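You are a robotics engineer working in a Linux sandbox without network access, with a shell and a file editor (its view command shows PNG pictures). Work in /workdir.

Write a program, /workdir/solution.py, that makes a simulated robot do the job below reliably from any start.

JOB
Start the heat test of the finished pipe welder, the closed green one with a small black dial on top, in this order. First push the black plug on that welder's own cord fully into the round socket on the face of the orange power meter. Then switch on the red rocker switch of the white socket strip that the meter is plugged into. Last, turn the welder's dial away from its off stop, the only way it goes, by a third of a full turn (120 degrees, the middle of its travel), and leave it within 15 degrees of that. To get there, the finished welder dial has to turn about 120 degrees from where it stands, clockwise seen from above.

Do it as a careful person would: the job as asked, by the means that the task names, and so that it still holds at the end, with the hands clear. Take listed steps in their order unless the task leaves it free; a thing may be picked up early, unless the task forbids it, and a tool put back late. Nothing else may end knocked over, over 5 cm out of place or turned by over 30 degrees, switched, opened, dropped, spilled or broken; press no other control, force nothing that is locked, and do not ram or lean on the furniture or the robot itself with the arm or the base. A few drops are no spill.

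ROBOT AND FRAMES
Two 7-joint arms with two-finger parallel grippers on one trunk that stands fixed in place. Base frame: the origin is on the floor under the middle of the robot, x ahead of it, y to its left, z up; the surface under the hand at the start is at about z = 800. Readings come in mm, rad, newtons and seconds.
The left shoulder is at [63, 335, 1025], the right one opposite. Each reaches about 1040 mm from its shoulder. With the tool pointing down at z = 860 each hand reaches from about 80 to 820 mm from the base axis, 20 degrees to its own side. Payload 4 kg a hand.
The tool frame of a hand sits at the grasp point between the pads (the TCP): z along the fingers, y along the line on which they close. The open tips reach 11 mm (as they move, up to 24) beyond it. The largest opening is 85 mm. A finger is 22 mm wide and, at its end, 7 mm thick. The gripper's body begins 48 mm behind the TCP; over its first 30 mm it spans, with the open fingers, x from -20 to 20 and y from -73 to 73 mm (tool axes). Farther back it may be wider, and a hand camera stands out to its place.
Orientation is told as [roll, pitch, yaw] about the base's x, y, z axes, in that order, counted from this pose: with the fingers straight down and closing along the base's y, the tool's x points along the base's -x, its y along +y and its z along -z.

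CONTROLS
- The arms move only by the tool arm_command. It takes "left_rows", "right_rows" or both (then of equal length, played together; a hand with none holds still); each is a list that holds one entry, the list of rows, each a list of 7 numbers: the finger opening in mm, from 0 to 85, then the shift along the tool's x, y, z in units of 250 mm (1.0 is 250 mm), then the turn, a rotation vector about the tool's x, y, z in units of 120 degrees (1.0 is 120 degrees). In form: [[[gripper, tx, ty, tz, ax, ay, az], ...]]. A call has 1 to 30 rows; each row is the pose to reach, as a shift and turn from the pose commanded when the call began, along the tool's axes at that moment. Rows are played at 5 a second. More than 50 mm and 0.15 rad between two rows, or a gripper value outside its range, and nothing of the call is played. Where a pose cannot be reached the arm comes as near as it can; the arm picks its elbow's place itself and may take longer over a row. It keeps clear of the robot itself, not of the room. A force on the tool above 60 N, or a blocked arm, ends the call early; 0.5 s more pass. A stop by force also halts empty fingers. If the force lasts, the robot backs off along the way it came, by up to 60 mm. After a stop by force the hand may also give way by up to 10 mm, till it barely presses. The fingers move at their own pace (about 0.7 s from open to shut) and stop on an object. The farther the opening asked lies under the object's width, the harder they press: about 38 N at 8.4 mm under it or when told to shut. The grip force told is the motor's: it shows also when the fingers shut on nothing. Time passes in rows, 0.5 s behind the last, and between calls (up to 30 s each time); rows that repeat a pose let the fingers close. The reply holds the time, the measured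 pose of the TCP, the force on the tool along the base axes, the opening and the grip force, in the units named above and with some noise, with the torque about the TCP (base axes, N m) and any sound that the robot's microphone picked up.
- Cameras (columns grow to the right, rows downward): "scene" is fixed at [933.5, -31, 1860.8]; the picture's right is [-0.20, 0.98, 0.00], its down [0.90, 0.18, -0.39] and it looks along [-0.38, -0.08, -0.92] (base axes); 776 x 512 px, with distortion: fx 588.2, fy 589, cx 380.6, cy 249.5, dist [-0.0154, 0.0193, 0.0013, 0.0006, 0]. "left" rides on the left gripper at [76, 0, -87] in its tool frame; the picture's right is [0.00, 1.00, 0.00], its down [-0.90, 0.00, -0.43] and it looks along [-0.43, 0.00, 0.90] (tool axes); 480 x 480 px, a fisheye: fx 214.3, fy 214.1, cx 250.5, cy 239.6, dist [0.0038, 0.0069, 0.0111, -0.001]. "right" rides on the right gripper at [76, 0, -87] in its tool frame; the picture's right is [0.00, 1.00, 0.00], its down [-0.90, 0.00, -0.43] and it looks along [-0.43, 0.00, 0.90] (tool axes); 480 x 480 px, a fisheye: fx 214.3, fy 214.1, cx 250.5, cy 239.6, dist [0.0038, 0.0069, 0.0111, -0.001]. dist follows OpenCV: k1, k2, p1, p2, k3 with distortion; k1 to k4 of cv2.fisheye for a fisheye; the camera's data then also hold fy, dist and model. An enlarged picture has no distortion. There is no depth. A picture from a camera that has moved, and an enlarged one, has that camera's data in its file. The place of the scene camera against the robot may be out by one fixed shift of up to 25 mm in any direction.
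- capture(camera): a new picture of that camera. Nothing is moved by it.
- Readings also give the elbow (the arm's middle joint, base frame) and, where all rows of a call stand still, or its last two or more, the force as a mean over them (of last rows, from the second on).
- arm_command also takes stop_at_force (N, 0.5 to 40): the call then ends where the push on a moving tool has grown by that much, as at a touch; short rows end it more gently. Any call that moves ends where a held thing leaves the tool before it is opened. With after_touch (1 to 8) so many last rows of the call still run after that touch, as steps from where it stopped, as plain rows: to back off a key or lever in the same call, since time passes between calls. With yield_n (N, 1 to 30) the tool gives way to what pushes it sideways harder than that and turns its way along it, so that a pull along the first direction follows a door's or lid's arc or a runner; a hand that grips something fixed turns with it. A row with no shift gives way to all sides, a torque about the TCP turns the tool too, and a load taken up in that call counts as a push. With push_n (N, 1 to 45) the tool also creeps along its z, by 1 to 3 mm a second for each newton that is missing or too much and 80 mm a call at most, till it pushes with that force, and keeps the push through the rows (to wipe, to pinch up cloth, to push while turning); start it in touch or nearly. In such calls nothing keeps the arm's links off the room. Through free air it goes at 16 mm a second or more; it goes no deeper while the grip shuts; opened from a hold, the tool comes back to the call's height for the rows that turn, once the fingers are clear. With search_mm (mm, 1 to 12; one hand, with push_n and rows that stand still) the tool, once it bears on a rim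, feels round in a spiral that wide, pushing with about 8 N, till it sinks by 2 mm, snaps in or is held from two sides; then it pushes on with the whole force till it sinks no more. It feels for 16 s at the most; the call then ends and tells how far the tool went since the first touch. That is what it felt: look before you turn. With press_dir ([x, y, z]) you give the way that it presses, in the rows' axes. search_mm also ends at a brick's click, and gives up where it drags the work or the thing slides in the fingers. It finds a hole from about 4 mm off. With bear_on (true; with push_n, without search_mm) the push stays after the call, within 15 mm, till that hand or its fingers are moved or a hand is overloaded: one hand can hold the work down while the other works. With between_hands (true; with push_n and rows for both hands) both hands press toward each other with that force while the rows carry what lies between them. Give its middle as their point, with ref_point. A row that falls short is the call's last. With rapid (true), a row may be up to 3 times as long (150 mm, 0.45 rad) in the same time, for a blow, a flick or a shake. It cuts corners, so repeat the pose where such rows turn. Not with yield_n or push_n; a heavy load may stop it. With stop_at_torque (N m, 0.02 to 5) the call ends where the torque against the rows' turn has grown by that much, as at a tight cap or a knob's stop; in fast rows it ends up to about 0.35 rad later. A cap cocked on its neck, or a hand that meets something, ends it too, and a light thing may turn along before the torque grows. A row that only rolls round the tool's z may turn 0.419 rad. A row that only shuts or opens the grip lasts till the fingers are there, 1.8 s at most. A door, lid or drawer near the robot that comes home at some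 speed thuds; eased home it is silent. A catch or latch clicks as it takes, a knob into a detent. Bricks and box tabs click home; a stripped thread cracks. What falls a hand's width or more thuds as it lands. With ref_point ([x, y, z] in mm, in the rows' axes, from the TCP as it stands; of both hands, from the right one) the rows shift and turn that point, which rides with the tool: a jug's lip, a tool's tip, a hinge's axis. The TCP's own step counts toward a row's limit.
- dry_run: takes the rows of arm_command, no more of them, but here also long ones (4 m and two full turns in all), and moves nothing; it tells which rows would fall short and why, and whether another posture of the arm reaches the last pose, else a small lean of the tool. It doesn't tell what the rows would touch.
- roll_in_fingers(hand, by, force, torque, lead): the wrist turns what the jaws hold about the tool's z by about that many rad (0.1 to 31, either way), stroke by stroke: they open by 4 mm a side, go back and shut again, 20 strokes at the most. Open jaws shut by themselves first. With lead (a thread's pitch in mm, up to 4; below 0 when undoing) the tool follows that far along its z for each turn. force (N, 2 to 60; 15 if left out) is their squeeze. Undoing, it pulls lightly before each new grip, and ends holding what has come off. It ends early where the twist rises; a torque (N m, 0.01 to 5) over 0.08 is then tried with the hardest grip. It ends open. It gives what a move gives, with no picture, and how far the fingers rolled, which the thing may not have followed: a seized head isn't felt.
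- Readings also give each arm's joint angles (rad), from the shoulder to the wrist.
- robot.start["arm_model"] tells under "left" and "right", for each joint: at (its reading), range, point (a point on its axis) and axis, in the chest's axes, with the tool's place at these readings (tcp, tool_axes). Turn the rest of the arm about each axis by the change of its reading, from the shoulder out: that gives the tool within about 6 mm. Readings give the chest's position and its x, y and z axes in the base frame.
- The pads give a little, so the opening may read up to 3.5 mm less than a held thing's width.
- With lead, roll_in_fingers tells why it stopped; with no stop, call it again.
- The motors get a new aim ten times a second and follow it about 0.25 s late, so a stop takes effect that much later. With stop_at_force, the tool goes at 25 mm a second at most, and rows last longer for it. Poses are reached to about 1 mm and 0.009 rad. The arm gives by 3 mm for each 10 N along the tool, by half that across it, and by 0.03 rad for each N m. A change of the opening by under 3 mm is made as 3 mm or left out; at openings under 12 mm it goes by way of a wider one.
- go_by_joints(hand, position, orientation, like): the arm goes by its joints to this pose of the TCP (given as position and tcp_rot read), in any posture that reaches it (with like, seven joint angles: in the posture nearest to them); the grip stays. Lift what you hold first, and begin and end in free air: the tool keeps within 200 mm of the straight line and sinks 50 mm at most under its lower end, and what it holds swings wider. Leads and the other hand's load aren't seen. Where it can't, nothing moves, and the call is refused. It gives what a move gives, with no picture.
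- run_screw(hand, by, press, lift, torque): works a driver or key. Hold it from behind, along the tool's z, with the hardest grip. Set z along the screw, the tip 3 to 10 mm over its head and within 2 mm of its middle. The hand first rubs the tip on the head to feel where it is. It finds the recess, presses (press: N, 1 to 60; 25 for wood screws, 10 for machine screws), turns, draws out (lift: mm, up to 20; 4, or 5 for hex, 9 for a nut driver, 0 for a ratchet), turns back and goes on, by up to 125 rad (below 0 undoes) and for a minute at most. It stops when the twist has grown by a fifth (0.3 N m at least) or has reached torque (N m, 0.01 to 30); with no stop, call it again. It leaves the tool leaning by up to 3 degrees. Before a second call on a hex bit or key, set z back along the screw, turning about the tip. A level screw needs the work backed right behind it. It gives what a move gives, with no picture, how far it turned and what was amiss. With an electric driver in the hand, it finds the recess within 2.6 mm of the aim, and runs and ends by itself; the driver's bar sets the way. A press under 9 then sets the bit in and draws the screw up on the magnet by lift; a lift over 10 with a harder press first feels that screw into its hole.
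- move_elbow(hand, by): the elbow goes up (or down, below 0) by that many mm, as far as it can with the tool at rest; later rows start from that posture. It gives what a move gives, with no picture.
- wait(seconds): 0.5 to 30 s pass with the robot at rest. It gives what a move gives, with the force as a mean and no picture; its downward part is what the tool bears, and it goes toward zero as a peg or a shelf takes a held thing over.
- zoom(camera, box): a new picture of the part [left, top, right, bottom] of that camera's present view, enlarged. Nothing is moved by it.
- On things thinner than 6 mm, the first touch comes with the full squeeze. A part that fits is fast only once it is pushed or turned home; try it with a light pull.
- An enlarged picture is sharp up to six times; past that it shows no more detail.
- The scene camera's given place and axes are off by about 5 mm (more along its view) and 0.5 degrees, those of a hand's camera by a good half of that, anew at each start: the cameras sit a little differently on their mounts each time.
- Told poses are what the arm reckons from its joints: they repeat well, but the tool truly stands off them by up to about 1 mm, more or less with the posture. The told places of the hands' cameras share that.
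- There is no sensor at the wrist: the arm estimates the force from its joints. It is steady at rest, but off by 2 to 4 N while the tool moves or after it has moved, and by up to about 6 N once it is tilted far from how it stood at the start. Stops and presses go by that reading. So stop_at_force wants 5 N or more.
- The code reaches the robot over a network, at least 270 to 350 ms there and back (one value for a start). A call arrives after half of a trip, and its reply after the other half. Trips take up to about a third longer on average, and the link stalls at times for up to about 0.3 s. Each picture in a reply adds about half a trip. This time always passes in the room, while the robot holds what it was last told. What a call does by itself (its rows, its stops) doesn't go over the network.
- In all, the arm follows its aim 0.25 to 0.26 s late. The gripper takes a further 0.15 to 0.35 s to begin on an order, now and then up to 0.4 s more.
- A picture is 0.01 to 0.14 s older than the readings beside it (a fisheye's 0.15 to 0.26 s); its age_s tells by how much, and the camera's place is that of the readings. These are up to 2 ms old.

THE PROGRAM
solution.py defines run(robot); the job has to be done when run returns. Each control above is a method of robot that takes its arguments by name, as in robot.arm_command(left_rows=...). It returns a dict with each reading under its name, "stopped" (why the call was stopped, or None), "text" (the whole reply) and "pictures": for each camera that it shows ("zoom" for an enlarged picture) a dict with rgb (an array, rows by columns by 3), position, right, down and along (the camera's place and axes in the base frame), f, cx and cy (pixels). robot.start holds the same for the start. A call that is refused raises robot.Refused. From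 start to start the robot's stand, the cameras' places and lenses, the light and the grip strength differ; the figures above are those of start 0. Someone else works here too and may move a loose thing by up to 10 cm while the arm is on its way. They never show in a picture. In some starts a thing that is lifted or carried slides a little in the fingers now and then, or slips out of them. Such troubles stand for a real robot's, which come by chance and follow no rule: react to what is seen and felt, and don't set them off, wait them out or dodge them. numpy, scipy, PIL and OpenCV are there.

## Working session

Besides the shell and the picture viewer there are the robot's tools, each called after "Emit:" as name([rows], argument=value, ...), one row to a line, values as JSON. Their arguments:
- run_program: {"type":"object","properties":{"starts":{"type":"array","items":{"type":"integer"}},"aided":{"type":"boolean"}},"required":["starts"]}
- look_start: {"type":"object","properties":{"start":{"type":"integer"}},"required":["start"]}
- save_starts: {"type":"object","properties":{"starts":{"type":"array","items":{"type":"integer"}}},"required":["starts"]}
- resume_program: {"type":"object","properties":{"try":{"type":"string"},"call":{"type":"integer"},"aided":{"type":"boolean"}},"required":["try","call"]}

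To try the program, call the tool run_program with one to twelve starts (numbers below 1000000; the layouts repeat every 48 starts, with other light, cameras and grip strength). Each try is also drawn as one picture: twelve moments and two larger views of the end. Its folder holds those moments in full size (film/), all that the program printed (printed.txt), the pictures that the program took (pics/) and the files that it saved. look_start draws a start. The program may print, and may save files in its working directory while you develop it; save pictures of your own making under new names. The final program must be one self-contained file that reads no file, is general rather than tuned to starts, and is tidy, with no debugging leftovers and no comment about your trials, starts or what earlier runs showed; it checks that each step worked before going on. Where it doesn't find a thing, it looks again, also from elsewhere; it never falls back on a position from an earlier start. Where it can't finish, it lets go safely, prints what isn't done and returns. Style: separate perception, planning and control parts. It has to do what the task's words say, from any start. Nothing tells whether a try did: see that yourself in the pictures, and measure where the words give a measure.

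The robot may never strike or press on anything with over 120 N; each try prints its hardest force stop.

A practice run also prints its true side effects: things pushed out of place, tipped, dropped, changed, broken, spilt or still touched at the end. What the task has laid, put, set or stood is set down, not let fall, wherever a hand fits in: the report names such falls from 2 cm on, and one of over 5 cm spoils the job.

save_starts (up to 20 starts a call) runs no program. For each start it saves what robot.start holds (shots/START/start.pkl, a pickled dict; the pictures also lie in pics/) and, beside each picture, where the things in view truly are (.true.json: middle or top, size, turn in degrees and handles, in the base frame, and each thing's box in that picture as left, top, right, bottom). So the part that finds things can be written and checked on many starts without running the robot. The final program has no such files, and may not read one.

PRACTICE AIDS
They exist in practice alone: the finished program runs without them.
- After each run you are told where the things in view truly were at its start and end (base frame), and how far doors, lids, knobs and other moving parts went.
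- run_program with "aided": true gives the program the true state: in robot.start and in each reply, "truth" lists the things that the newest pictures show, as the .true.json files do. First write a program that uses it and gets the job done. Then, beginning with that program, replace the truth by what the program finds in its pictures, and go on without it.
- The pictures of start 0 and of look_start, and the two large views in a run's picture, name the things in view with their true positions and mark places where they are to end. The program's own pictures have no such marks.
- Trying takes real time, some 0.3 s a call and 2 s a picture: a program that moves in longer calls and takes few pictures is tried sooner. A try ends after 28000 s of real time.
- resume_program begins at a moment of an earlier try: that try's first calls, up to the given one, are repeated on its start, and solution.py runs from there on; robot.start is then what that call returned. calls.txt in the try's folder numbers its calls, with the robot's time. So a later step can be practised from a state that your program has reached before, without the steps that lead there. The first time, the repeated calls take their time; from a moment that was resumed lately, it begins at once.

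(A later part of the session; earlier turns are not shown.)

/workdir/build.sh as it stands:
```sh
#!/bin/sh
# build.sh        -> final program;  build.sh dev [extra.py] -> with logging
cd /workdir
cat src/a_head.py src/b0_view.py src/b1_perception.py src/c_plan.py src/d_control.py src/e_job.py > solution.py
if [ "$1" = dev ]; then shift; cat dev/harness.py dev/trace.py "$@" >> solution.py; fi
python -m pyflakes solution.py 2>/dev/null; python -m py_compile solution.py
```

```bash
cd /workdir; cat src/c_plan.py src/d_control.py
```

```text
# ======================================================================================
# Planning: reach
# ======================================================================================

SHOULDERS = {"left": np.array([60.0, 330.0, 1025.0]), "right": np.array([60.0, -330.0, 1025.0])}
WRIST_LENGTH = 310.0
EASY_REACH, FULL_REACH = 705.0, 724.0
CLEAR_Z = 1000.0


def wrist_offset(side, pose):
    return pose.position - WRIST_LENGTH * pose.axes[:, 2] - SHOULDERS[side]


def stretch(side, pose):
    """How far the wrist is from the shoulder in this pose."""
    return float(np.linalg.norm(wrist_offset(side, pose)))


def drawn_in(side, pose, reach=EASY_REACH):
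    """The pose, drawn level toward the shoulder until the elbow stays bent."""
    offset = wrist_offset(side, pose)
    radius = np.hypot(*offset[:2])
    allowed = np.sqrt(max(reach ** 2 - offset[2] ** 2, 200.0 ** 2))
    return pose if radius <= allowed else pose.shifted(at_height(offset, 0) * (allowed / radius - 1))


def canted_in(side, pose):
    """The pose with the tool tipped away from the shoulder as far as the reach needs."""
    outward = toward(heading_of(pose.position - SHOULDERS[side]))
    for angle in range(13):
        canted = replace(pose, cant=tuple(angle * np.cross(outward, UP)))
        if stretch(side, canted) <= FULL_REACH - 4:
            break
    return canted


def unwound(side, pose):
    """The pose with its heading taken within the range of the wrist's roll."""
    bearing = heading_of(wrist_offset(side, pose))
    return replace(pose, heading=bearing + float(np.clip(wrap(pose.heading - bearing), -168, 168)))


def raised(side, pose):
    return drawn_in(side, pose.shifted(max(CLEAR_Z - pose.position[2], 0) * UP))


def placing(pose, tool_point):
    """The pose moved so that this point of the tool is where the TCP was."""
    return pose.shifted(-pose.axes @ tool_point)


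def on_side(side, x, y, z, lean=0.0):
    return Pose(np.array([x, y * np.sign(SHOULDERS[side][1]), z], float), 0.0, lean)


def rest_pose(side):
    return on_side(side, 480, 500, 1080)


def vantages(side):
    return [on_side(side, 530, 320, 1160), on_side(side, 600, 80, 1120, 12), on_side(side, 480, 480, 1120, 18)]


def top_view(side, point, height):
    """A pose from which the hand's camera looks nearly straight down on the point."""
    return drawn_in(side, Pose(point + [-30, 0, height], 0.0, 22.0))


# ======================================================================================
# Planning: the plug
# ======================================================================================
# The socket faces up and the plug lies flat. So the left hand, which alone reaches the
# socket, takes the plug leaning far forward and tips it upright on the way. That grip
# needs reach and free bench, so the plug is first laid ready with a steep grip.

READY_LEAN, STEEP_LEANS, STEEPEST_BACK_LEAN = 63.0, (12.0, 25.0, 40.0), -46.0
LAYING_HEADING, SPRUNG_HEADING = 5.0, 16.0  # the cord turns the plug a little once it is let go


def grasp_pose(side, plug, lean, skews=(0, -4, 4, -8, 8, -12, 12)):
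    """The flatter the hand, the farther back it grips, to keep the fingertips behind the plug's face.
    Where the reach needs it the hand comes in a little askew; the closing pads square the plug up."""
    flatness = lean / READY_LEAN
    point = plug.point(-12 - 10 * flatness, 0, 4.7 + 2 * flatness)
    poses = [unwound(side, placing(Pose(point, plug.heading + skew, lean), 14 * UP)) for skew in skews]
    return min(poses, key=lambda pose: max(stretch(side, pose), EASY_REACH))


def gripped(plug, grasp):
    """The plug's pose in the tool's frame once the pads have shut on it."""
    tool = Found(grasp.position, grasp.axes)
    return Found(plug.within(tool).origin * [1, 0, 1], tool.axes.T @ turned("z", grasp.heading))


def lying(point, heading):
    return Found(at_height(point, PLUG_Z), turned("z", heading))


def room_for_hand(bench, plug):
    return min(bench.clearance_at(plug.point(-back)) for back in (15, 65))


def ready_place(bench, plug):
    """The free place near the plug from which the left hand can take it."""
    def merit(place):
        sprung = grasp_pose("left", lying(place.origin, SPRUNG_HEADING), READY_LEAN, skews=(0,))
        room = room_for_hand(bench, place)
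        if room < 30 or stretch("left", sprung) > EASY_REACH:
            return -np.inf
        return min(room, 55) - 0.1 * level_distance(place.origin, plug.origin)

    offsets = np.arange(-256, 257, 8)
    best = max((lying(plug.origin + [x, y, 0], LAYING_HEADING) for x, y in product(offsets, offsets)), key=merit)
    return best if np.isfinite(merit(best)) else None


def lies_ready(bench, plug):
    return (room_for_hand(bench, plug) > 25 and abs(wrap(plug.heading - SPRUNG_HEADING)) < 30
            and stretch("left", grasp_pose("left", plug, READY_LEAN)) < FULL_REACH - 4)


def steep_grip(plug, place):
    """The hand and lean that reach both the plug and the place."""
    for lean in STEEP_LEANS:
        need, side = min((max(stretch(side, grasp_pose(side, end, lean)) for end in (plug, place)), side)
                         for side in SHOULDERS)
        if need < FULL_REACH - 4:
            return side, lean
    raise JobError("the plug lies out of reach")


def level_lean(held):
    """The hand's lean at which the held plug (given in the tool's frame) is level."""
    return float(np.degrees(np.arctan2(held.axes[2, 0], held.axes[0, 0])))


def laying_pose(side, held, place):
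    pose = Pose(place.point(z=0.5), place.heading, min(level_lean(held), READY_LEAN))
    return unwound(side, placing(pose, held.origin))


def pins_pose(held, socket, height, ahead=0.0):
    """The left hand's pose with the pins pointing down, their tips at this height over the slots."""
    pose = Pose(socket.point(-ahead, 0, height), socket.heading + 180, max(level_lean(held) - 90, STEEPEST_BACK_LEAN))
    return unwound("left", placing(pose, held.point(PIN_LENGTH)))


def carry_path(start, end, side):
    """An arc bowed up and away from the robot, so that the cord unfolds forward instead of
    sweeping across the things beside it; the hand turns late, when the cord is in the air."""
    path = []
    for share in np.linspace(0, 1, 7):
        position = start.blend(end, share).position + np.sin(np.pi * share) * np.array([175.0, 0.0, 95.0])
        path.append(drawn_in(side, replace(start.blend(end, share ** 3), position=position)))
    return path


# ======================================================================================
# Planning: the rocker and the dial
# ======================================================================================

DIAL_GOAL, DIAL_TOLERANCE = 0.0, 15.0


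def press_pose(rocker):
    """A corner of the left hand's shut fingertips on the rocker's raised end."""
    pose = Pose(rocker.point(9.5, 0, 5), (rocker.heading + 30) % 180 - 120, -12.0)
    return placing(pose, np.array([11.0, 0.0, 24.0]))


def dial_error(welder, pointer):
    """How far the dial still has to turn clockwise. In the middle of its travel it points at the heating plate."""
    return wrap(pointer.heading - welder.heading - DIAL_GOAL)


def dial_pose(welder, pointer):
    """The right hand's fingertips on either side of the dial's ridge, with room left to roll clockwise."""
    pose = Pose(welder.point(z=5.5), (pointer.heading + 35) % 180 - 35)
    return placing(canted_in("right", pose), 24 * UP)


# ======================================================================================
# Control
# ======================================================================================

class Link:
    """Calls the robot; keeps the newest readings and the sounds heard."""

    def __init__(self, robot):
        self.robot = robot
        self.readings = robot.start
        self.sounds = []

    def call(self, name, **arguments):
        reply = getattr(self.robot, name)(**arguments)
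        if "left_position" in reply:
            self.readings = reply
        self.sounds += [line for line in reply["text"].splitlines() if line.startswith("heard")]
        return reply

    def heard(self, word):
        return any(word in line for line in self.sounds)


class Hand:
    """One arm with its gripper and camera."""
    ROWS_PER_CALL, TURN_PER_ROW, TURN_PER_CALL = 30, 7.0, 140.0

    def __init__(self, link, side):
        self.link, self.side = link, side
        self.opening = 85.0
        self.lens = link.readings["pictures"][side]
        self.mount = self.axes.T @ (self.lens["position"] - self.position)
        self.mount_axes = {key: self.axes.T @ self.lens[key] for key in ("right", "down", "along")}
        self.mount_error, self.mount_score = np.zeros(3), 0.0

    def _read(self, name):
        return np.array(self.link.readings[f"{self.side}_{name}"], float)

    @property
    def position(self):
        return self._read("position")

    @property
    def axes(self):
        return Rotation.from_euler("xyz", self._read("tcp_rot")).as_matrix() @ TOOL_DOWN

    @property
    def width(self):
        return float(self._read("grip_width"))

    @property
    def frame(self):
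        return Found(self.position, self.axes)

    @property
    def pose(self):
        """The measured pose, its heading unwrapped by the last joint's angle."""
        axes = self.axes
        heading = heading_of(axes[:, 1]) + 90
        lean = float(np.degrees(np.arctan2(axes[:, 2] @ toward(heading), -axes[2, 2])))
        plain = Pose(self.position, heading, lean)
        roll = np.degrees(self._read("joint angles")[6]) * (-1 if self.side == "left" else 1)
        rough = heading_of(wrist_offset(self.side, plain)) + roll
        cant = Rotation.from_matrix(axes @ plain.axes.T).as_rotvec(degrees=True)
        return Pose(self.position, rough + wrap(heading - rough), lean, tuple(cant))

    def _play(self, steps, **options):
        """Plays (shift, turn) steps given in the present tool axes."""
        rows = [[float(self.opening), *(np.asarray(shift) / 250).tolist(), *(np.asarray(turn) / 120).tolist()]
                for shift, turn in steps]
        return self.link.call("arm_command", **{f"{self.side}_rows": [rows]}, **options)

    def move(self, *goals, step=40.0, **options):
        """Goes through the poses in straight lines; False if something stopped it."""
        path, start = [], self.pose
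        for goal in goals:
            reach = max(EASY_REACH, stretch(self.side, start), stretch(self.side, goal))
            turn = (np.hypot(goal.heading - start.heading, goal.lean - start.lean)
                    + np.linalg.norm(np.subtract(goal.cant, start.cant)))
            count = int(max(np.linalg.norm(goal.position - start.position) / step, turn / self.TURN_PER_ROW)) + 1
            path += [drawn_in(self.side, start.blend(goal, (i + 1) / count), reach) for i in range(count)]
            start = goal
        while path:
            origin, axes, steps = self.position, self.axes, []
            while path and len(steps) < self.ROWS_PER_CALL:
                turn = Rotation.from_matrix(axes.T @ path[0].axes).as_rotvec(degrees=True)
                if steps and np.linalg.norm(turn) > self.TURN_PER_CALL:
                    break
                shift = axes.T @ (path[0].position - origin)
                gap = np.linalg.norm(shift - (steps[-1][0] if steps else 0))
                if gap > 48:
                    last_shift, last_turn = steps[-1] if steps else (0, 0)
                    share = 40 / gap
                    shift, turn = last_shift + share * (shift - last_shift), last_turn + share * (turn - last_turn)
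                else:
                    path.pop(0)
                steps.append((shift, turn))
            if self._play(steps, **options)["stopped"]:
                return False
        return True

    def go(self, *goals, **options):
        if not self.move(*goals, **options):
            raise JobError(f"the {self.side} arm was stopped on its way")

    def travel(self, goal):
        """Goes to a pose by way of a height that is clear of everything on the bench."""
        here, goal = self.pose, drawn_in(self.side, goal)
        if np.linalg.norm(goal.position - here.position) > 3 or not np.allclose(goal.axes, here.axes, atol=0.03):
            self.go(raised(self.side, here), raised(self.side, goal), goal)

    def grip(self, opening):
        """Drives the fingers to the opening and gives the width they stop at."""
        self.opening = opening
        self._play([(np.zeros(3), np.zeros(3))])
        return self.width

    def push(self, direction, force, rows=10, **options):
        """Stands still and pushes along a base direction with this force."""
        return self._play([(np.zeros(3), np.zeros(3))] * rows, push_n=force,
                          press_dir=(self.axes.T @ direction).tolist(), **options)

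    def roll(self, angle, per_row, settle=0, **options):
        """Turns about the fingers' own line; a positive angle is clockwise seen from behind."""
        count = min(int(abs(angle) / per_row) + 1, self.ROWS_PER_CALL - settle)
        angles = [0.0] * settle + [angle * (i + 1) / count for i in range(count)]
        return self._play([(np.zeros(3), a * UP) for a in angles], **options)

    def _view(self, picture):
        return View(picture, self.axes @ self.mount_error)

    def look_around(self):
        return self._view(self.link.call("capture", camera=self.side)["pictures"][self.side])

    def look(self, target, radius):
        """An enlarged view of the ball of this radius around a base point."""
        lens = dict(self.lens, position=self.position + self.axes @ self.mount,
                    **{key: self.axes @ axis for key, axis in self.mount_axes.items()})
        box = self._view(lens).box_around(target, radius)
        return self._view(self.link.call("zoom", camera=self.side, box=box)["pictures"]["zoom"])

    def calibrate(self):
        """Corrects the camera's told place by where it sees the hand's own fingers."""
        view = View(self.look(self.frame.point(z=15), 42).picture)
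        fingers = find_fingers(view, self.frame, self.width)
        if fingers and fingers.score > self.mount_score:
            self.mount_error, self.mount_score = self.frame.within(fingers).origin, fingers.score
```

```bash
cd /workdir; cat src/e_job.py; cat dev/lg.sh
```

```text
# ======================================================================================
# The job
# ======================================================================================

class HeatTest:
    """The three steps, each checked before the next begins."""

    def __init__(self, robot):
        self.link = Link(robot)
        self.hands = {side: Hand(self.link, side) for side in SHOULDERS}
        self.socket = self.rocker = self.welder = None
        self.first_maps = []
        self.plug_home = self.bench = self.place = None
        self.holder = self.held = None

    # ---------------------------------------------------------------- looking for things

    def use(self, side):
        """Gives this hand the bench to itself."""
        for other in self.hands.values():
            if other.side != side:
                other.travel(rest_pose(other.side))
        return self.hands[side]

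    def search(self, name, sides, finder):
        """Looks from one vantage after another until the finder gives the thing."""
        for number, side in product(range(len(vantages("left"))), sides):
            hand = self.use(side)
            hand.travel(vantages(side)[number])
            found = finder(hand, hand.look_around())
            if found:
                return found
        raise JobError(f"the {name} is nowhere to be seen")

    def search_spots(self, name, sides, spots, finder, size):
        def at_spots(hand, overview):
            if self.plug_home is None:
                self.first_maps.append(BenchMap(overview))
            return next(filter(None, (finder(hand.look(spot, size), spot, 25) for spot in spots(overview))), None)
        return self.search(name, sides, at_spots)

    def search_socket(self):
        self.socket = self.search_spots("meter's socket", ("left", "right"), socket_spots, find_socket, 85)

    def search_rocker(self):
        def near_meter(view):
            return [spot for spot in rocker_spots(view) if level_distance(spot, self.socket.origin) < 250]
        self.rocker = self.search_spots("strip's rocker", ("left", "right"), near_meter, find_rocker, 55)

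    def search_welder(self):
        self.welder = self.search_spots("finished welder", ("right", "left"), dial_spots, find_welder, 90)

    def search_plug(self):
        self.search_welder()
        return self.search("welder's plug", ("right", "left"), self.plug_on_cord)

    def plug_on_cord(self, hand, overview):
        """Follows the welder's cord to its plug."""
        bench = BenchMap(overview)
        trace = bench.trace_cord(self.welder)
        for point in bench.places_along(trace, 70):
            plug = find_plug(hand.look(point, 115), point, 75)
            if plug and bench.is_on_cord(trace, plug) and not self.is_other_plug(bench, plug):
                if self.plug_home is None:
                    self.plug_home, self.bench, self.place = plug, bench, ready_place(bench, plug)
                return plug
        return None

    def is_other_plug(self, bench, plug):
        """Whether this plug lay here already when the welder's own lay elsewhere."""
        return (self.plug_home is not None and level_distance(plug.origin, self.plug_home.origin) > 40
                and any(bench.looks_same(first, plug.point(-12)) for first in self.first_maps))

    # ---------------------------------------------------------------- handling the plug

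    def holds_plug(self):
        if self.holder and abs(self.holder.width - PLUG_WIDTH) > 3:
            self.holder = self.held = None
        return self.holder is not None

    def look_over(self, hand, plug, lean):
        """Brings the open hand over the plug and finds it anew."""
        hand.opening = 50
        hand.travel(grasp_pose(hand.side, plug, lean).shifted(130 * UP - 40 * plug.axes[:, 0]))
        hand.calibrate()
        return find_plug(hand.look(plug.origin, 110), plug.origin, 60)

    def grasp(self, hand, plug, lean):
        hand.go(grasp_pose(hand.side, plug, lean).shifted(35 * UP))
        plug = find_plug(hand.look(plug.point(-12), 48), plug.origin, 12)
        if not plug:
            return False
        grasp = grasp_pose(hand.side, plug, lean)
        hand.move(grasp.shifted(20 * UP), grasp, step=12, stop_at_force=10)
        hand.grip(0)
        self.holder, self.held = hand, gripped(plug, replace(grasp, position=hand.position))
        if not self.holds_plug():
            hand.grip(50)
        return self.holds_plug()

    def carry(self, *path):
        """Moves the hand with the plug; False if it has lost it."""
        arrived = self.holder.move(*path, step=20)
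        if not arrived and self.holds_plug():
            arrived = self.holder.move(path[-1], step=20)
        return self.holds_plug() and arrived

    def lay_down(self):
        """Lays the held plug on its ready place and tells how it lies there, if that can be seen."""
        hand, here = self.holder, self.holder.pose
        down = laying_pose(hand.side, self.held, self.place)
        if level_distance(here.position, down.position) < 250:
            path = [drawn_in(hand.side, here.shifted(35 * UP)), down.shifted(35 * UP)]
        else:
            path = carry_path(down.shifted(60 * UP), here.shifted(60 * UP), hand.side)[::-1]
        if not self.carry(*path):
            return None
        hand.move(down, step=10, stop_at_force=8)
        hand.grip(45)
        self.holder = self.held = None
        hand.go(drawn_in(hand.side, hand.pose.shifted(100 * UP)))
        return find_plug(hand.look(self.place.origin, 90), self.place.origin, 50)

    def take_plug(self, plug):
        """Ends with the plug in the left hand, gripped for plugging in."""
        for _ in range(10):
            plug = plug or self.search_plug()
            if self.place is None:
                raise JobError("there is no free place to change the grip on the plug")
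            ready = lies_ready(self.bench, plug)
            side, lean = ("left", READY_LEAN) if ready else steep_grip(plug, self.place)
            hand, expected = self.use(side), plug
            plug = self.look_over(hand, expected, lean)
            if not plug or level_distance(plug.origin, expected.origin) > 20:
                continue
            if not self.grasp(hand, plug, lean):
                plug = None
            elif ready:
                return
            else:
                plug = self.lay_down()
        raise JobError("the plug could not be picked up")

    # ---------------------------------------------------------------- plugging in

    def bring_plug(self):
        """Carries the plug over the socket and finds that anew."""
        hand = self.holder
        if not self.carry(*carry_path(hand.pose.shifted(60 * UP), pins_pose(self.held, self.socket, 70, -25), "left"),
                          pins_pose(self.held, self.socket, 45)):
            return False
        socket = find_socket(hand.look(self.socket.point(z=10), 65), self.socket.origin, 30)
        self.socket = socket or self.socket
        return socket is not None

    def sight_pins(self, height, ahead):
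        """Holds the pins over the socket and measures both in one picture."""
        hand = self.holder
        hand.move(pins_pose(self.held, self.socket, height, ahead), step=15, stop_at_force=12)
        if not self.holds_plug():
            return False
        view = hand.look(self.socket.point(z=0.4 * height + 5), 36)
        socket, plug = refind_socket(view, self.socket), find_held_plug(view, self.held.carried_by(hand.frame))
        if socket and plug:
            self.socket, self.held = socket, plug.within(hand.frame)
        return bool(socket and plug)

    def pin_tips(self):
        """Where the tips of the held plug's pins are in the socket's frame."""
        return Found(self.held.carried_by(self.holder.frame).point(PIN_LENGTH), np.eye(3)).within(self.socket).origin

    def line_up(self):
        """Brings the pins just over the slots; False if the plug has tipped too far in the fingers."""
        if not any(self.holds_plug() and self.sight_pins(15, ahead) for ahead in (5, 13, -3)):
            return False
        for _ in range(4):
            if level_lean(self.held) - 90 < STEEPEST_BACK_LEAN - 14 or not self.sight_pins(5, 0):
                return False
            if np.hypot(*self.pin_tips()[:2]) < 1.5:
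                break
        self.holder.move(pins_pose(self.held, self.socket, 3), step=15, stop_at_force=12)
        return True

    def push_in(self):
        """Feels for the slots gently, and pushes hard only once the pins are in them."""
        hand = self.holder
        self.link.sounds.clear()
        hand.push(-UP, 14, search_mm=3)
        tips = self.pin_tips()
        if tips[2] > -2.5 or np.hypot(*tips[:2]) > 6:
            hand.move(hand.pose.shifted(15 * UP), step=10)
            return False
        for _ in range(2):
            if not self.link.heard("snap"):
                hand.push(-UP, 45, rows=15)
        return self.link.heard("snap") or self.pin_tips()[2] < 2 - PIN_LENGTH

    def release_plug(self):
        """Lets go and tells whether the plug stands fully home; if it stands proud, pushes it again."""
        hand = self.holder
        self.holder = self.held = None
        for last in (False, False, True):
            grip = hand.pose
            hand.grip(45)
            hand.go(grip.shifted(-70 * grip.axes[:, 2]), step=20)
            gap = plug_gap(hand.look(self.socket.point(z=8), 45), self.socket)
            if gap is None:
                return False
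            if gap < 1.5 or (gap < 3 and self.link.heard("snap")):
                return True
            if last:
                raise JobError("the plug does not go fully into the socket")
            hand.move(grip.shifted(gap / 2 * UP), step=12, stop_at_force=10)
            hand.grip(0)
            hand.push(-UP, 45, rows=20)

    def plug_in(self):
        self.search_socket()
        self.search_rocker()
        plug = None
        for _ in range(4):
            self.take_plug(plug)
            inserted = self.bring_plug() and any(self.holds_plug() and self.line_up() and self.push_in() for _ in range(3))
            if inserted and self.release_plug():
                return
            plug = self.lay_down() if self.holds_plug() else None
            self.search_socket()
        raise JobError("the plug did not go into the socket")

    # ---------------------------------------------------------------- switching on

    def meter_is_on(self, hand):
        for height in (200, 140):
            hand.travel(top_view(hand.side, self.socket.point(-40), height))
            view = hand.look(self.socket.point(-20), 85)
            socket = find_socket(view, self.socket.origin, 20)
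            if socket:
                return display_is_on(view, socket)
        return self.link.heard("click")

    def switch_on(self):
        hand = self.use("left")
        hand.opening = 0
        for force in (15, 28, 42, 42):
            hand.travel(top_view("left", self.rocker.origin, 180))
            rocker = find_rocker(hand.look(self.rocker.origin, 50), self.rocker.origin, 22)
            if not rocker:
                self.search_rocker()
                continue
            self.link.sounds.clear()
            press = press_pose(rocker)
            hand.travel(press.shifted(40 * UP))
            hand.move(press.shifted(4 * UP), step=15, stop_at_force=10)
            hand.push(-UP, force, rows=5)
            hand.go(press.shifted(40 * UP))
            if self.meter_is_on(hand):
                return
        raise JobError("the meter's display stays blank")

    # ---------------------------------------------------------------- turning the dial

    def read_dial(self, hand):
        """Looks down on the welder; gives the picture and the dial's pointer."""
        for _ in range(3):
            hand.travel(top_view(hand.side, self.welder.origin, 100))
            view = hand.look(self.welder.origin, 80)
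            welder = find_welder(view, self.welder.origin, 25)
            if welder:
                self.welder = welder
                return view, find_pointer(view, welder)
            self.search_welder()
            self.use(hand.side)
        raise JobError("the dial cannot be read")

    def twist(self, hand, pointer, angle, push):
        """Takes the dial by its ridge and turns it, pressing down so that the welder stays put."""
        grip = dial_pose(self.welder, pointer)
        if stretch(hand.side, grip) > FULL_REACH + 6:
            raise JobError("the dial is out of reach")
        above = [drawn_in(hand.side, grip.shifted(height * UP), FULL_REACH + 3) for height in (70, 25)]
        hand.go(*above)
        hand.move(grip, step=10, stop_at_force=8)
        if hand.position[2] < grip.position[2] + 3.5 and abs(hand.grip(0) - RIDGE_WIDTH) < 4:
            hand.roll(angle, 8, settle=4, push_n=push)
        hand.grip(30)
        hand.go(drawn_in(hand.side, hand.pose.shifted(30 * UP), FULL_REACH + 3))

    def set_dial(self):
        hand = self.use("right")
        hand.opening = 30
        for push in (17, 22, 28, 28, None):
            view, pointer = self.read_dial(hand)
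            error = dial_error(self.welder, pointer)
            if abs(error) < DIAL_TOLERANCE / 2 or push is None:
                break
            self.twist(hand, pointer, error, push)
        if abs(error) > DIAL_TOLERANCE:
            raise JobError(f"the dial stands {abs(error):.0f} degrees off the middle of its travel")
        if not lamp_is_lit(view, self.welder):
            print("The dial is set, but the welder's heating lamp is dark.")

    # ---------------------------------------------------------------- ending

    def clear_hands(self):
        """Lays down what is held, opens the fingers and takes both hands away."""
        steps = [self.lay_down] if self.holds_plug() else []
        for hand in self.hands.values():
            steps += [lambda hand=hand: hand.grip(max(hand.opening, 45)), lambda hand=hand: hand.travel(rest_pose(hand.side))]
        for step in steps:
            try:
                step()
            except (JobError, self.link.robot.Refused) as error:
                print(f"While clearing the hands: {error}")


def run(robot):
    test = HeatTest(robot)
    steps = [("push the plug into the meter", test.plug_in), ("switch the strip on", test.switch_on),
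             ("turn the dial", test.set_dial)]
    try:
        while steps:
            steps[0][1]()
            print(f"Done: {steps.pop(0)[0]}.")
    except (JobError, robot.Refused) as error:
        print(f"Stopped: {error}. Not done: {', '.join(name for name, _ in steps)}.")
    test.clear_hands()
#!/bin/sh
# compact log
sed -E 's/ J \[[^]]*\]//; s/ F \[[^]]*\]//; s/the commanded pose is now the measured one//; s/(left|right)_mean force/mF/' /workdir/runs/$1/log.txt | grep -v -E '^[0-9]+ (zoom|capture)' | cut -c1-${2:-170}
```

```bash
cd /workdir; ./build.sh dev; cat dev/harness.py dev/trace.py; ls dev runs
```

```text
import pickle as _pk
_log=open('log.txt','w')
def log(*a): _log.write(' '.join(map(str,a))+'\n'); _log.flush()
class Spy:
    def __init__(s,robot): s.r=robot; s.start=robot.start; s.Refused=robot.Refused; s.last=robot.start; s.n=0; s.tag=''; s.truth={}; s.note(robot.start); s.resume()
    def resume(s):
        if 'left' in (s.start.get('pictures') or {}) and 'right' in s.start['pictures']: return
        pics={}
        for c in ('scene','right','left'):
            rep=s.r.capture(camera=c); pics.update(rep['pictures']); s.note(rep)
        s.start=s.last=dict(s.start,pictures=pics); log('capture keys',list(rep))
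    def plug(s,h):
        t=s.truth.get('finished welder plug')
        if not t: return ''
        r=s.last; R=Rotation.from_euler('xyz',r[h+'_tcp_rot']).as_matrix()@TOOL_DOWN
        rel=R.T@(np.array(t['centre'])-r[h+'_position'])
        if np.linalg.norm(rel)>60: return ''
        y=R[:,1]; lean=np.degrees(np.arctan2(R[:,2]@toward(heading_of(y)+90),-R[2,2]))
        return f"PLUG rel {np.round(rel,1)} tilt {t['tilt']} pitch {t['tilt']-lean:.0f}"
    def note(s,rep):
        for t in rep.get('truth',[]) or []: s.truth[t['name']]=t
    def __getattr__(s,name):
        def f(**kw):
            rep=getattr(s.r,name)(**kw); s.n+=1; s.note(rep)
            if 'left_position' in rep: s.last=rep
            if name=='arm_command':
                h='left' if 'left_rows' in kw else 'right'
                ex=[l for l in rep['text'].split('\n') if not l.startswith(('right_','left_','chest','time','right joints','left joints')) or 'mean' in l and h in l]
                log(s.n,h,len(kw[h+'_rows'][0]),'t',rep['time'],rep[h+'_position'],'F',rep[h+'_force'],'w',rep[h+'_grip_width'],'J',np.round(rep[h+'_joint angles'],2).tolist(),{k:v for k,v in kw.items() if 'rows' not in k and k!='press_dir'} or '',ex or '',s.plug(h))
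            for cam,z in (rep.get('pictures') or {}).items():
                nm=f"p{s.n:03d}_{kw.get('camera',cam)}_{s.tag}"; s.tag=''
                _pk.dump(dict(z,readings={k:v for k,v in s.last.items() if k.startswith(('left_','right_'))},truth=dict(s.truth)),open(nm+'.pkl','wb'))
                cv2.imwrite(nm+'.png',z['rgb'][...,::-1]); log(s.n,name,nm,len(rep.get('truth') or []))
            return rep
        return f


def _wrap_log(name):
    f=globals()[name]
    def g(*a,**k):
        r=f(*a,**k)
        if isinstance(r,Found): log('  ',name,np.round(r.origin,1),f'h {r.heading:.1f} score {r.score:.2f}', f'tilt {np.degrees(np.arccos(-r.axes[2,0])):.1f}' if name=='find_held_plug' else '')
        else: log('  ',name,r)
        return r
    globals()[name]=g
for _n in('find_fingers','find_plug','find_held_plug','find_socket','refind_socket','plug_gap','display_is_on','find_rocker','find_welder','find_pointer','lamp_is_lit','ready_place','steep_grip','lies_ready','dial_error'): _wrap_log(_n)
def _wrap_m(name):
    f=getattr(HeatTest,name)
    def g(self,*a,**k):
        if name!='pin_tips': log('>>',name)
        r=f(self,*a,**k)
        if isinstance(r,(bool,np.bool_,np.ndarray)): log('<<',name,np.round(r,1) if isinstance(r,np.ndarray) else r)
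        return r
    setattr(HeatTest,name,g)
for _n in('search_plug','look_over','grasp','lay_down','bring_plug','line_up','push_in','pin_tips','release_plug','switch_on','set_dial','twist','clear_hands','is_other_plug'): _wrap_m(_n)
_run=run
def run(robot): _run(Spy(robot))
dev:
a.png
b.png
collect.py
dialtest.py
exp.py
harness.py
lg.sh
lib0.py
lib1.py
lib2.py
log.txt
mont.py
pl.py
sheet.py
t_cal.py
t_fing.py
t_held.py
t_held2.py
t_plug.py
t_rest.py
t_spots.py
top.py
trace.py

runs:
003_start1
004_start1
005_start0
006_start0
007_start0
007_start1
007_start2
007_start3
008_start0
009_start0
010_start0
011_start0
012_start10
012_start11
012_start4
012_start5
012_start6
012_start7
012_start8
012_start9
013_start4
013_start5
014_start0
014_start1
014_start10
014_start2
014_start4
014_start6
014_start7
014_start8
015_start12
015_start13
015_start14
015_start15
015_start16
015_start17
016_start12
017_start12
018_start12
019_start12
019_start13
020_start12
020_start14
020_start15
020_start16
020_start17
020_start18
```

Emit:
run_program(starts=[12,18,13], aided=true)

```text
start 12: the program ran to its end; ended at 154 s after 69 calls; force stops 0; side effects: none; picture: runs/021_start12/film.png
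truly, at the start (base frame, mm): finished welder plug middle [787.0, -315.0, 808.0], turned -2.0 degrees; power meter middle [605.0, 304.0, 832.0], turned -67.0 degrees; socket strip switch middle [725.0, 296.0, 826.0], turned to -11.0 degrees (shut -11.0, open 11.0); finished welder dial middle [766.0, -437.0, 853.0], turned to 0.0 degrees (shut 0.0, open 240.0); short lead sleeve middle [469.0, 205.0, 829.0], turned -22.0 degrees; thermostat capillary middle [450.0, 159.0, 824.0]; brown core sleeve middle [440.0, 165.0, 823.0], turned 152.0 degrees; short red lamp lead middle [464.0, 197.0, 826.0]; cord brown core middle [461.0, 157.0, 823.0]; long red lamp lead middle [502.0, 166.0, 825.0]; splice sleeve middle [518.0, 163.0, 827.0], turned -23.0 degrees; rubber band middle [441.0, 245.0, 822.0]; half-built pipe welder middle [439.0, 172.0, 820.0], turned -73.0 degrees; cord blue core middle [509.0, 147.0, 823.0]; bubble wrap middle [438.0, 272.0, 820.0], its own corners [[442.0, 319.0, 817.0], [462.0, 245.0, 827.0], [480.0, 233.0, 826.0], [450.0, 315.0, 809.0]], 44% lying open; thermostat middle [435.0, 93.0, 815.0], turned 87.0 degrees
truly, at the end (base frame, mm): finished welder plug middle [610.0, 289.0, 870.0], turned -68.0 degrees; power meter middle [605.0, 304.0, 832.0], turned -67.0 degrees; socket strip switch middle [726.0, 296.0, 826.0], turned to 11.0 degrees (shut -11.0, open 11.0); finished welder dial middle [766.0, -437.0, 853.0], turned to 119.3 degrees (shut 0.0, open 240.0); rubber band middle [436.0, 471.0, 814.0]; smoothing paddle middle [516.0, 424.0, 820.0], turned 44.0 degrees; flat heat sink middle [500.0, 486.0, 808.0], turned 45.0 degrees; bubble wrap middle [444.0, 447.0, 813.0], its own corners [[448.0, 401.0, 819.0], [412.0,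 469.0, 822.0], [405.0, 464.0, 808.0], [442.0, 401.0, 808.0]], 39% lying open; wrapped heating plate middle [445.0, 454.0, 811.0], turned 118.0 degrees; flat heat sink middle [580.0, 434.0, 830.0], turned 5.0 degrees; flat heat sink middle [530.0, 531.0, 808.0], turned 45.0 degrees; bare heating plate middle [465.0, 600.0, 809.0], turned -4.0 degrees; flat heat sink middle [518.0, 408.0, 808.0], turned 36.0 degrees; flat heat sink middle [565.0, 443.0, 808.0], turned 2.0 degrees; flat heat sink middle [588.0, 512.0, 808.0], turned 52.0 degrees; solder wire middle [544.0, 375.0, 820.0]
truly, parts that move: socket strip switch turns from -11 (shut) to 11 (open) degrees: -11 at the start, -11 to 11 on the way, 11 at the end; finished welder dial turns from 0 (shut) to 240 (open) degrees: 0 at the start, 0 to 119.9 on the way, 119.3 at the end; meter mode key slides from 0 (shut) to 2 (open) mm: -0 at the start, -0 to -0 on the way, -0 at the end; meter hold key slides from 0 (shut) to 2 (open) mm: -0 at the start, -0 to -0 on the way, -0 at the end; meter light key slides from 0 (shut) to 2 (open) mm: -0 at the start, -0 to -0 on the way, -0 at the end; meter reset key slides from 0 (shut) to 2 (open) mm: -0 at the start, -0 to -0 on the way, -0 at the end
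Done: push the plug into the meter.
Done: switch the strip on.
Done: turn the dial.

start 18: the program ran to its end; ended at 159 s after 69 calls; force stops 0; side effects: none; picture: runs/021_start18/film.png
truly, at the start (base frame, mm): finished welder plug middle [787.0, -315.0, 808.0], turned -2.0 degrees; power meter middle [605.0, 304.0, 832.0], turned -67.0 degrees; socket strip switch middle [725.0, 296.0, 826.0], turned to -11.0 degrees (shut -11.0, open 11.0); finished welder dial middle [766.0, -437.0, 853.0], turned to 0.0 degrees (shut 0.0, open 240.0); brown core sleeve middle [440.0, 165.0, 823.0], turned 152.0 degrees; thermostat capillary middle [450.0, 159.0, 824.0]; cord brown core middle [461.0, 157.0, 823.0]; short red lamp lead middle [464.0, 197.0, 826.0]; short lead sleeve middle [469.0, 205.0, 829.0], turned -22.0 degrees; thermostat middle [435.0, 93.0, 815.0], turned 87.0 degrees; long red lamp lead middle [502.0, 166.0, 825.0]; half-built pipe welder middle [439.0, 172.0, 820.0], turned -73.0 degrees; rubber band middle [441.0, 245.0, 822.0]; cord blue core middle [509.0, 147.0, 823.0]; splice sleeve middle [518.0, 163.0, 827.0], turned -23.0 degrees; bubble wrap middle [438.0, 272.0, 820.0], its own corners [[442.0, 319.0, 817.0], [462.0, 245.0, 827.0], [480.0, 233.0, 826.0], [450.0, 315.0, 809.0]], 44% lying open
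truly, at the end (base frame, mm): finished welder plug middle [610.0, 288.0, 870.0], turned -68.0 degrees; power meter middle [605.0, 304.0, 832.0], turned -67.0 degrees; socket strip switch middle [726.0, 296.0, 826.0], turned to 11.0 degrees (shut -11.0, open 11.0); finished welder dial middle [766.0, -437.0, 853.0], turned to 119.4 degrees (shut 0.0, open 240.0); rubber band middle [436.0, 471.0, 814.0]; smoothing paddle middle [516.0, 424.0, 820.0], turned 44.0 degrees; flat heat sink middle [500.0, 486.0, 808.0], turned 45.0 degrees; bubble wrap middle [444.0, 447.0, 813.0], its own corners [[448.0, 401.0, 819.0], [412.0, 469.0, 822.0], [405.0, 464.0, 808.0], [442.0, 401.0, 808.0]], 39% lying open; wrapped heating plate middle [445.0, 454.0, 811.0], turned 118.0 degrees; flat heat sink middle [580.0, 434.0, 830.0], turned 5.0 degrees; flat heat sink middle [530.0, 531.0, 808.0], turned 45.0 degrees; bare heating plate middle [465.0, 600.0, 809.0], turned -4.0 degrees; flat heat sink middle [518.0, 408.0, 808.0], turned 36.0 degrees; flat heat sink middle [565.0, 443.0, 808.0], turned 2.0 degrees; flat heat sink middle [588.0, 512.0, 808.0], turned 52.0 degrees; solder wire middle [544.0, 375.0, 820.0]
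truly, parts that move: socket strip switch turns from -11 (shut) to 11 (open) degrees: -11 at the start, -11 to 11 on the way, 11 at the end; finished welder dial turns from 0 (shut) to 240 (open) degrees: 0 at the start, 0 to 119.6 on the way, 119.4 at the end; meter mode key slides from 0 (shut) to 2 (open) mm: -0 at the start, -0 to -0 on the way, -0 at the end; meter hold key slides from 0 (shut) to 2 (open) mm: -0 at the start, -0 to -0 on the way, -0 at the end; meter light key slides from 0 (shut) to 2 (open) mm: -0 at the start, -0 to -0 on the way, -0 at the end; meter reset key slides from 0 (shut) to 2 (open) mm: -0 at the start, -0 to -0 on the way, -0 at the end; long-nose pliers moving arm turns from 0 (shut) to -14 (open) degrees: 0 at the start, 0 to 0 on the way, 0 at the end
Done: push the plug into the meter.
Done: switch the strip on.
Done: turn the dial.

start 13: the program ran to its end; ended at 192 s after 91 calls; force stops 0; side effects: none; picture: runs/021_start13/film.png
truly, at the start (base frame, mm): finished welder plug middle [687.0, -315.0, 808.0], turned -2.0 degrees; power meter middle [505.0, 304.0, 832.0], turned -67.0 degrees; socket strip switch middle [625.0, 296.0, 826.0], turned to -11.0 degrees (shut -11.0, open 11.0); finished welder dial middle [666.0, -437.0, 853.0], turned to 0.0 degrees (shut 0.0, open 240.0); splice sleeve middle [418.0, 163.0, 827.0], turned -23.0 degrees; long red lamp lead middle [402.0, 166.0, 825.0]; short lead sleeve middle [369.0, 205.0, 829.0], turned -22.0 degrees; meter mode key middle [474.0, 312.0, 858.0], slid to -0.0 (shut 0.0, open 2.0); cord blue core middle [409.0, 147.0, 823.0]; short red lamp lead middle [364.0, 197.0, 826.0]; meter hold key middle [490.0, 319.0, 858.0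], slid to -0.0 (shut 0.0, open 2.0); cord brown core middle [361.0, 157.0, 823.0]; thermostat capillary middle [350.0, 159.0, 824.0]; brown core sleeve middle [340.0, 165.0, 823.0], turned 152.0 degrees; meter light key middle [506.0, 326.0, 858.0], slid to -0.0 (shut 0.0, open 2.0); rubber band middle [341.0, 245.0, 822.0]
truly, at the end (base frame, mm): 
truly, parts that move: socket strip switch turns from -11 (shut) to 11 (open) degrees: -11 at the start, -11 to 11 on the way, 11 at the end; finished welder dial turns from 0 (shut) to 240 (open) degrees: 0 at the start, 0 to 0 on the way, 0 at the end; meter mode key slides from 0 (shut) to 2 (open) mm: -0 at the start, -0 to -0 on the way, -0 at the end; meter hold key slides from 0 (shut) to 2 (open) mm: -0 at the start, -0 to -0 on the way, -0 at the end; meter light key slides from 0 (shut) to 2 (open) mm: -0 at the start, -0 to -0 on the way, -0 at the end; meter reset key slides from 0 (shut) to 2 (open) mm: -0 at the start, -0 to -0 on the way, -0 at the end
Done: push the plug into the meter.
Done: switch the strip on.
Done: turn the dial.
```

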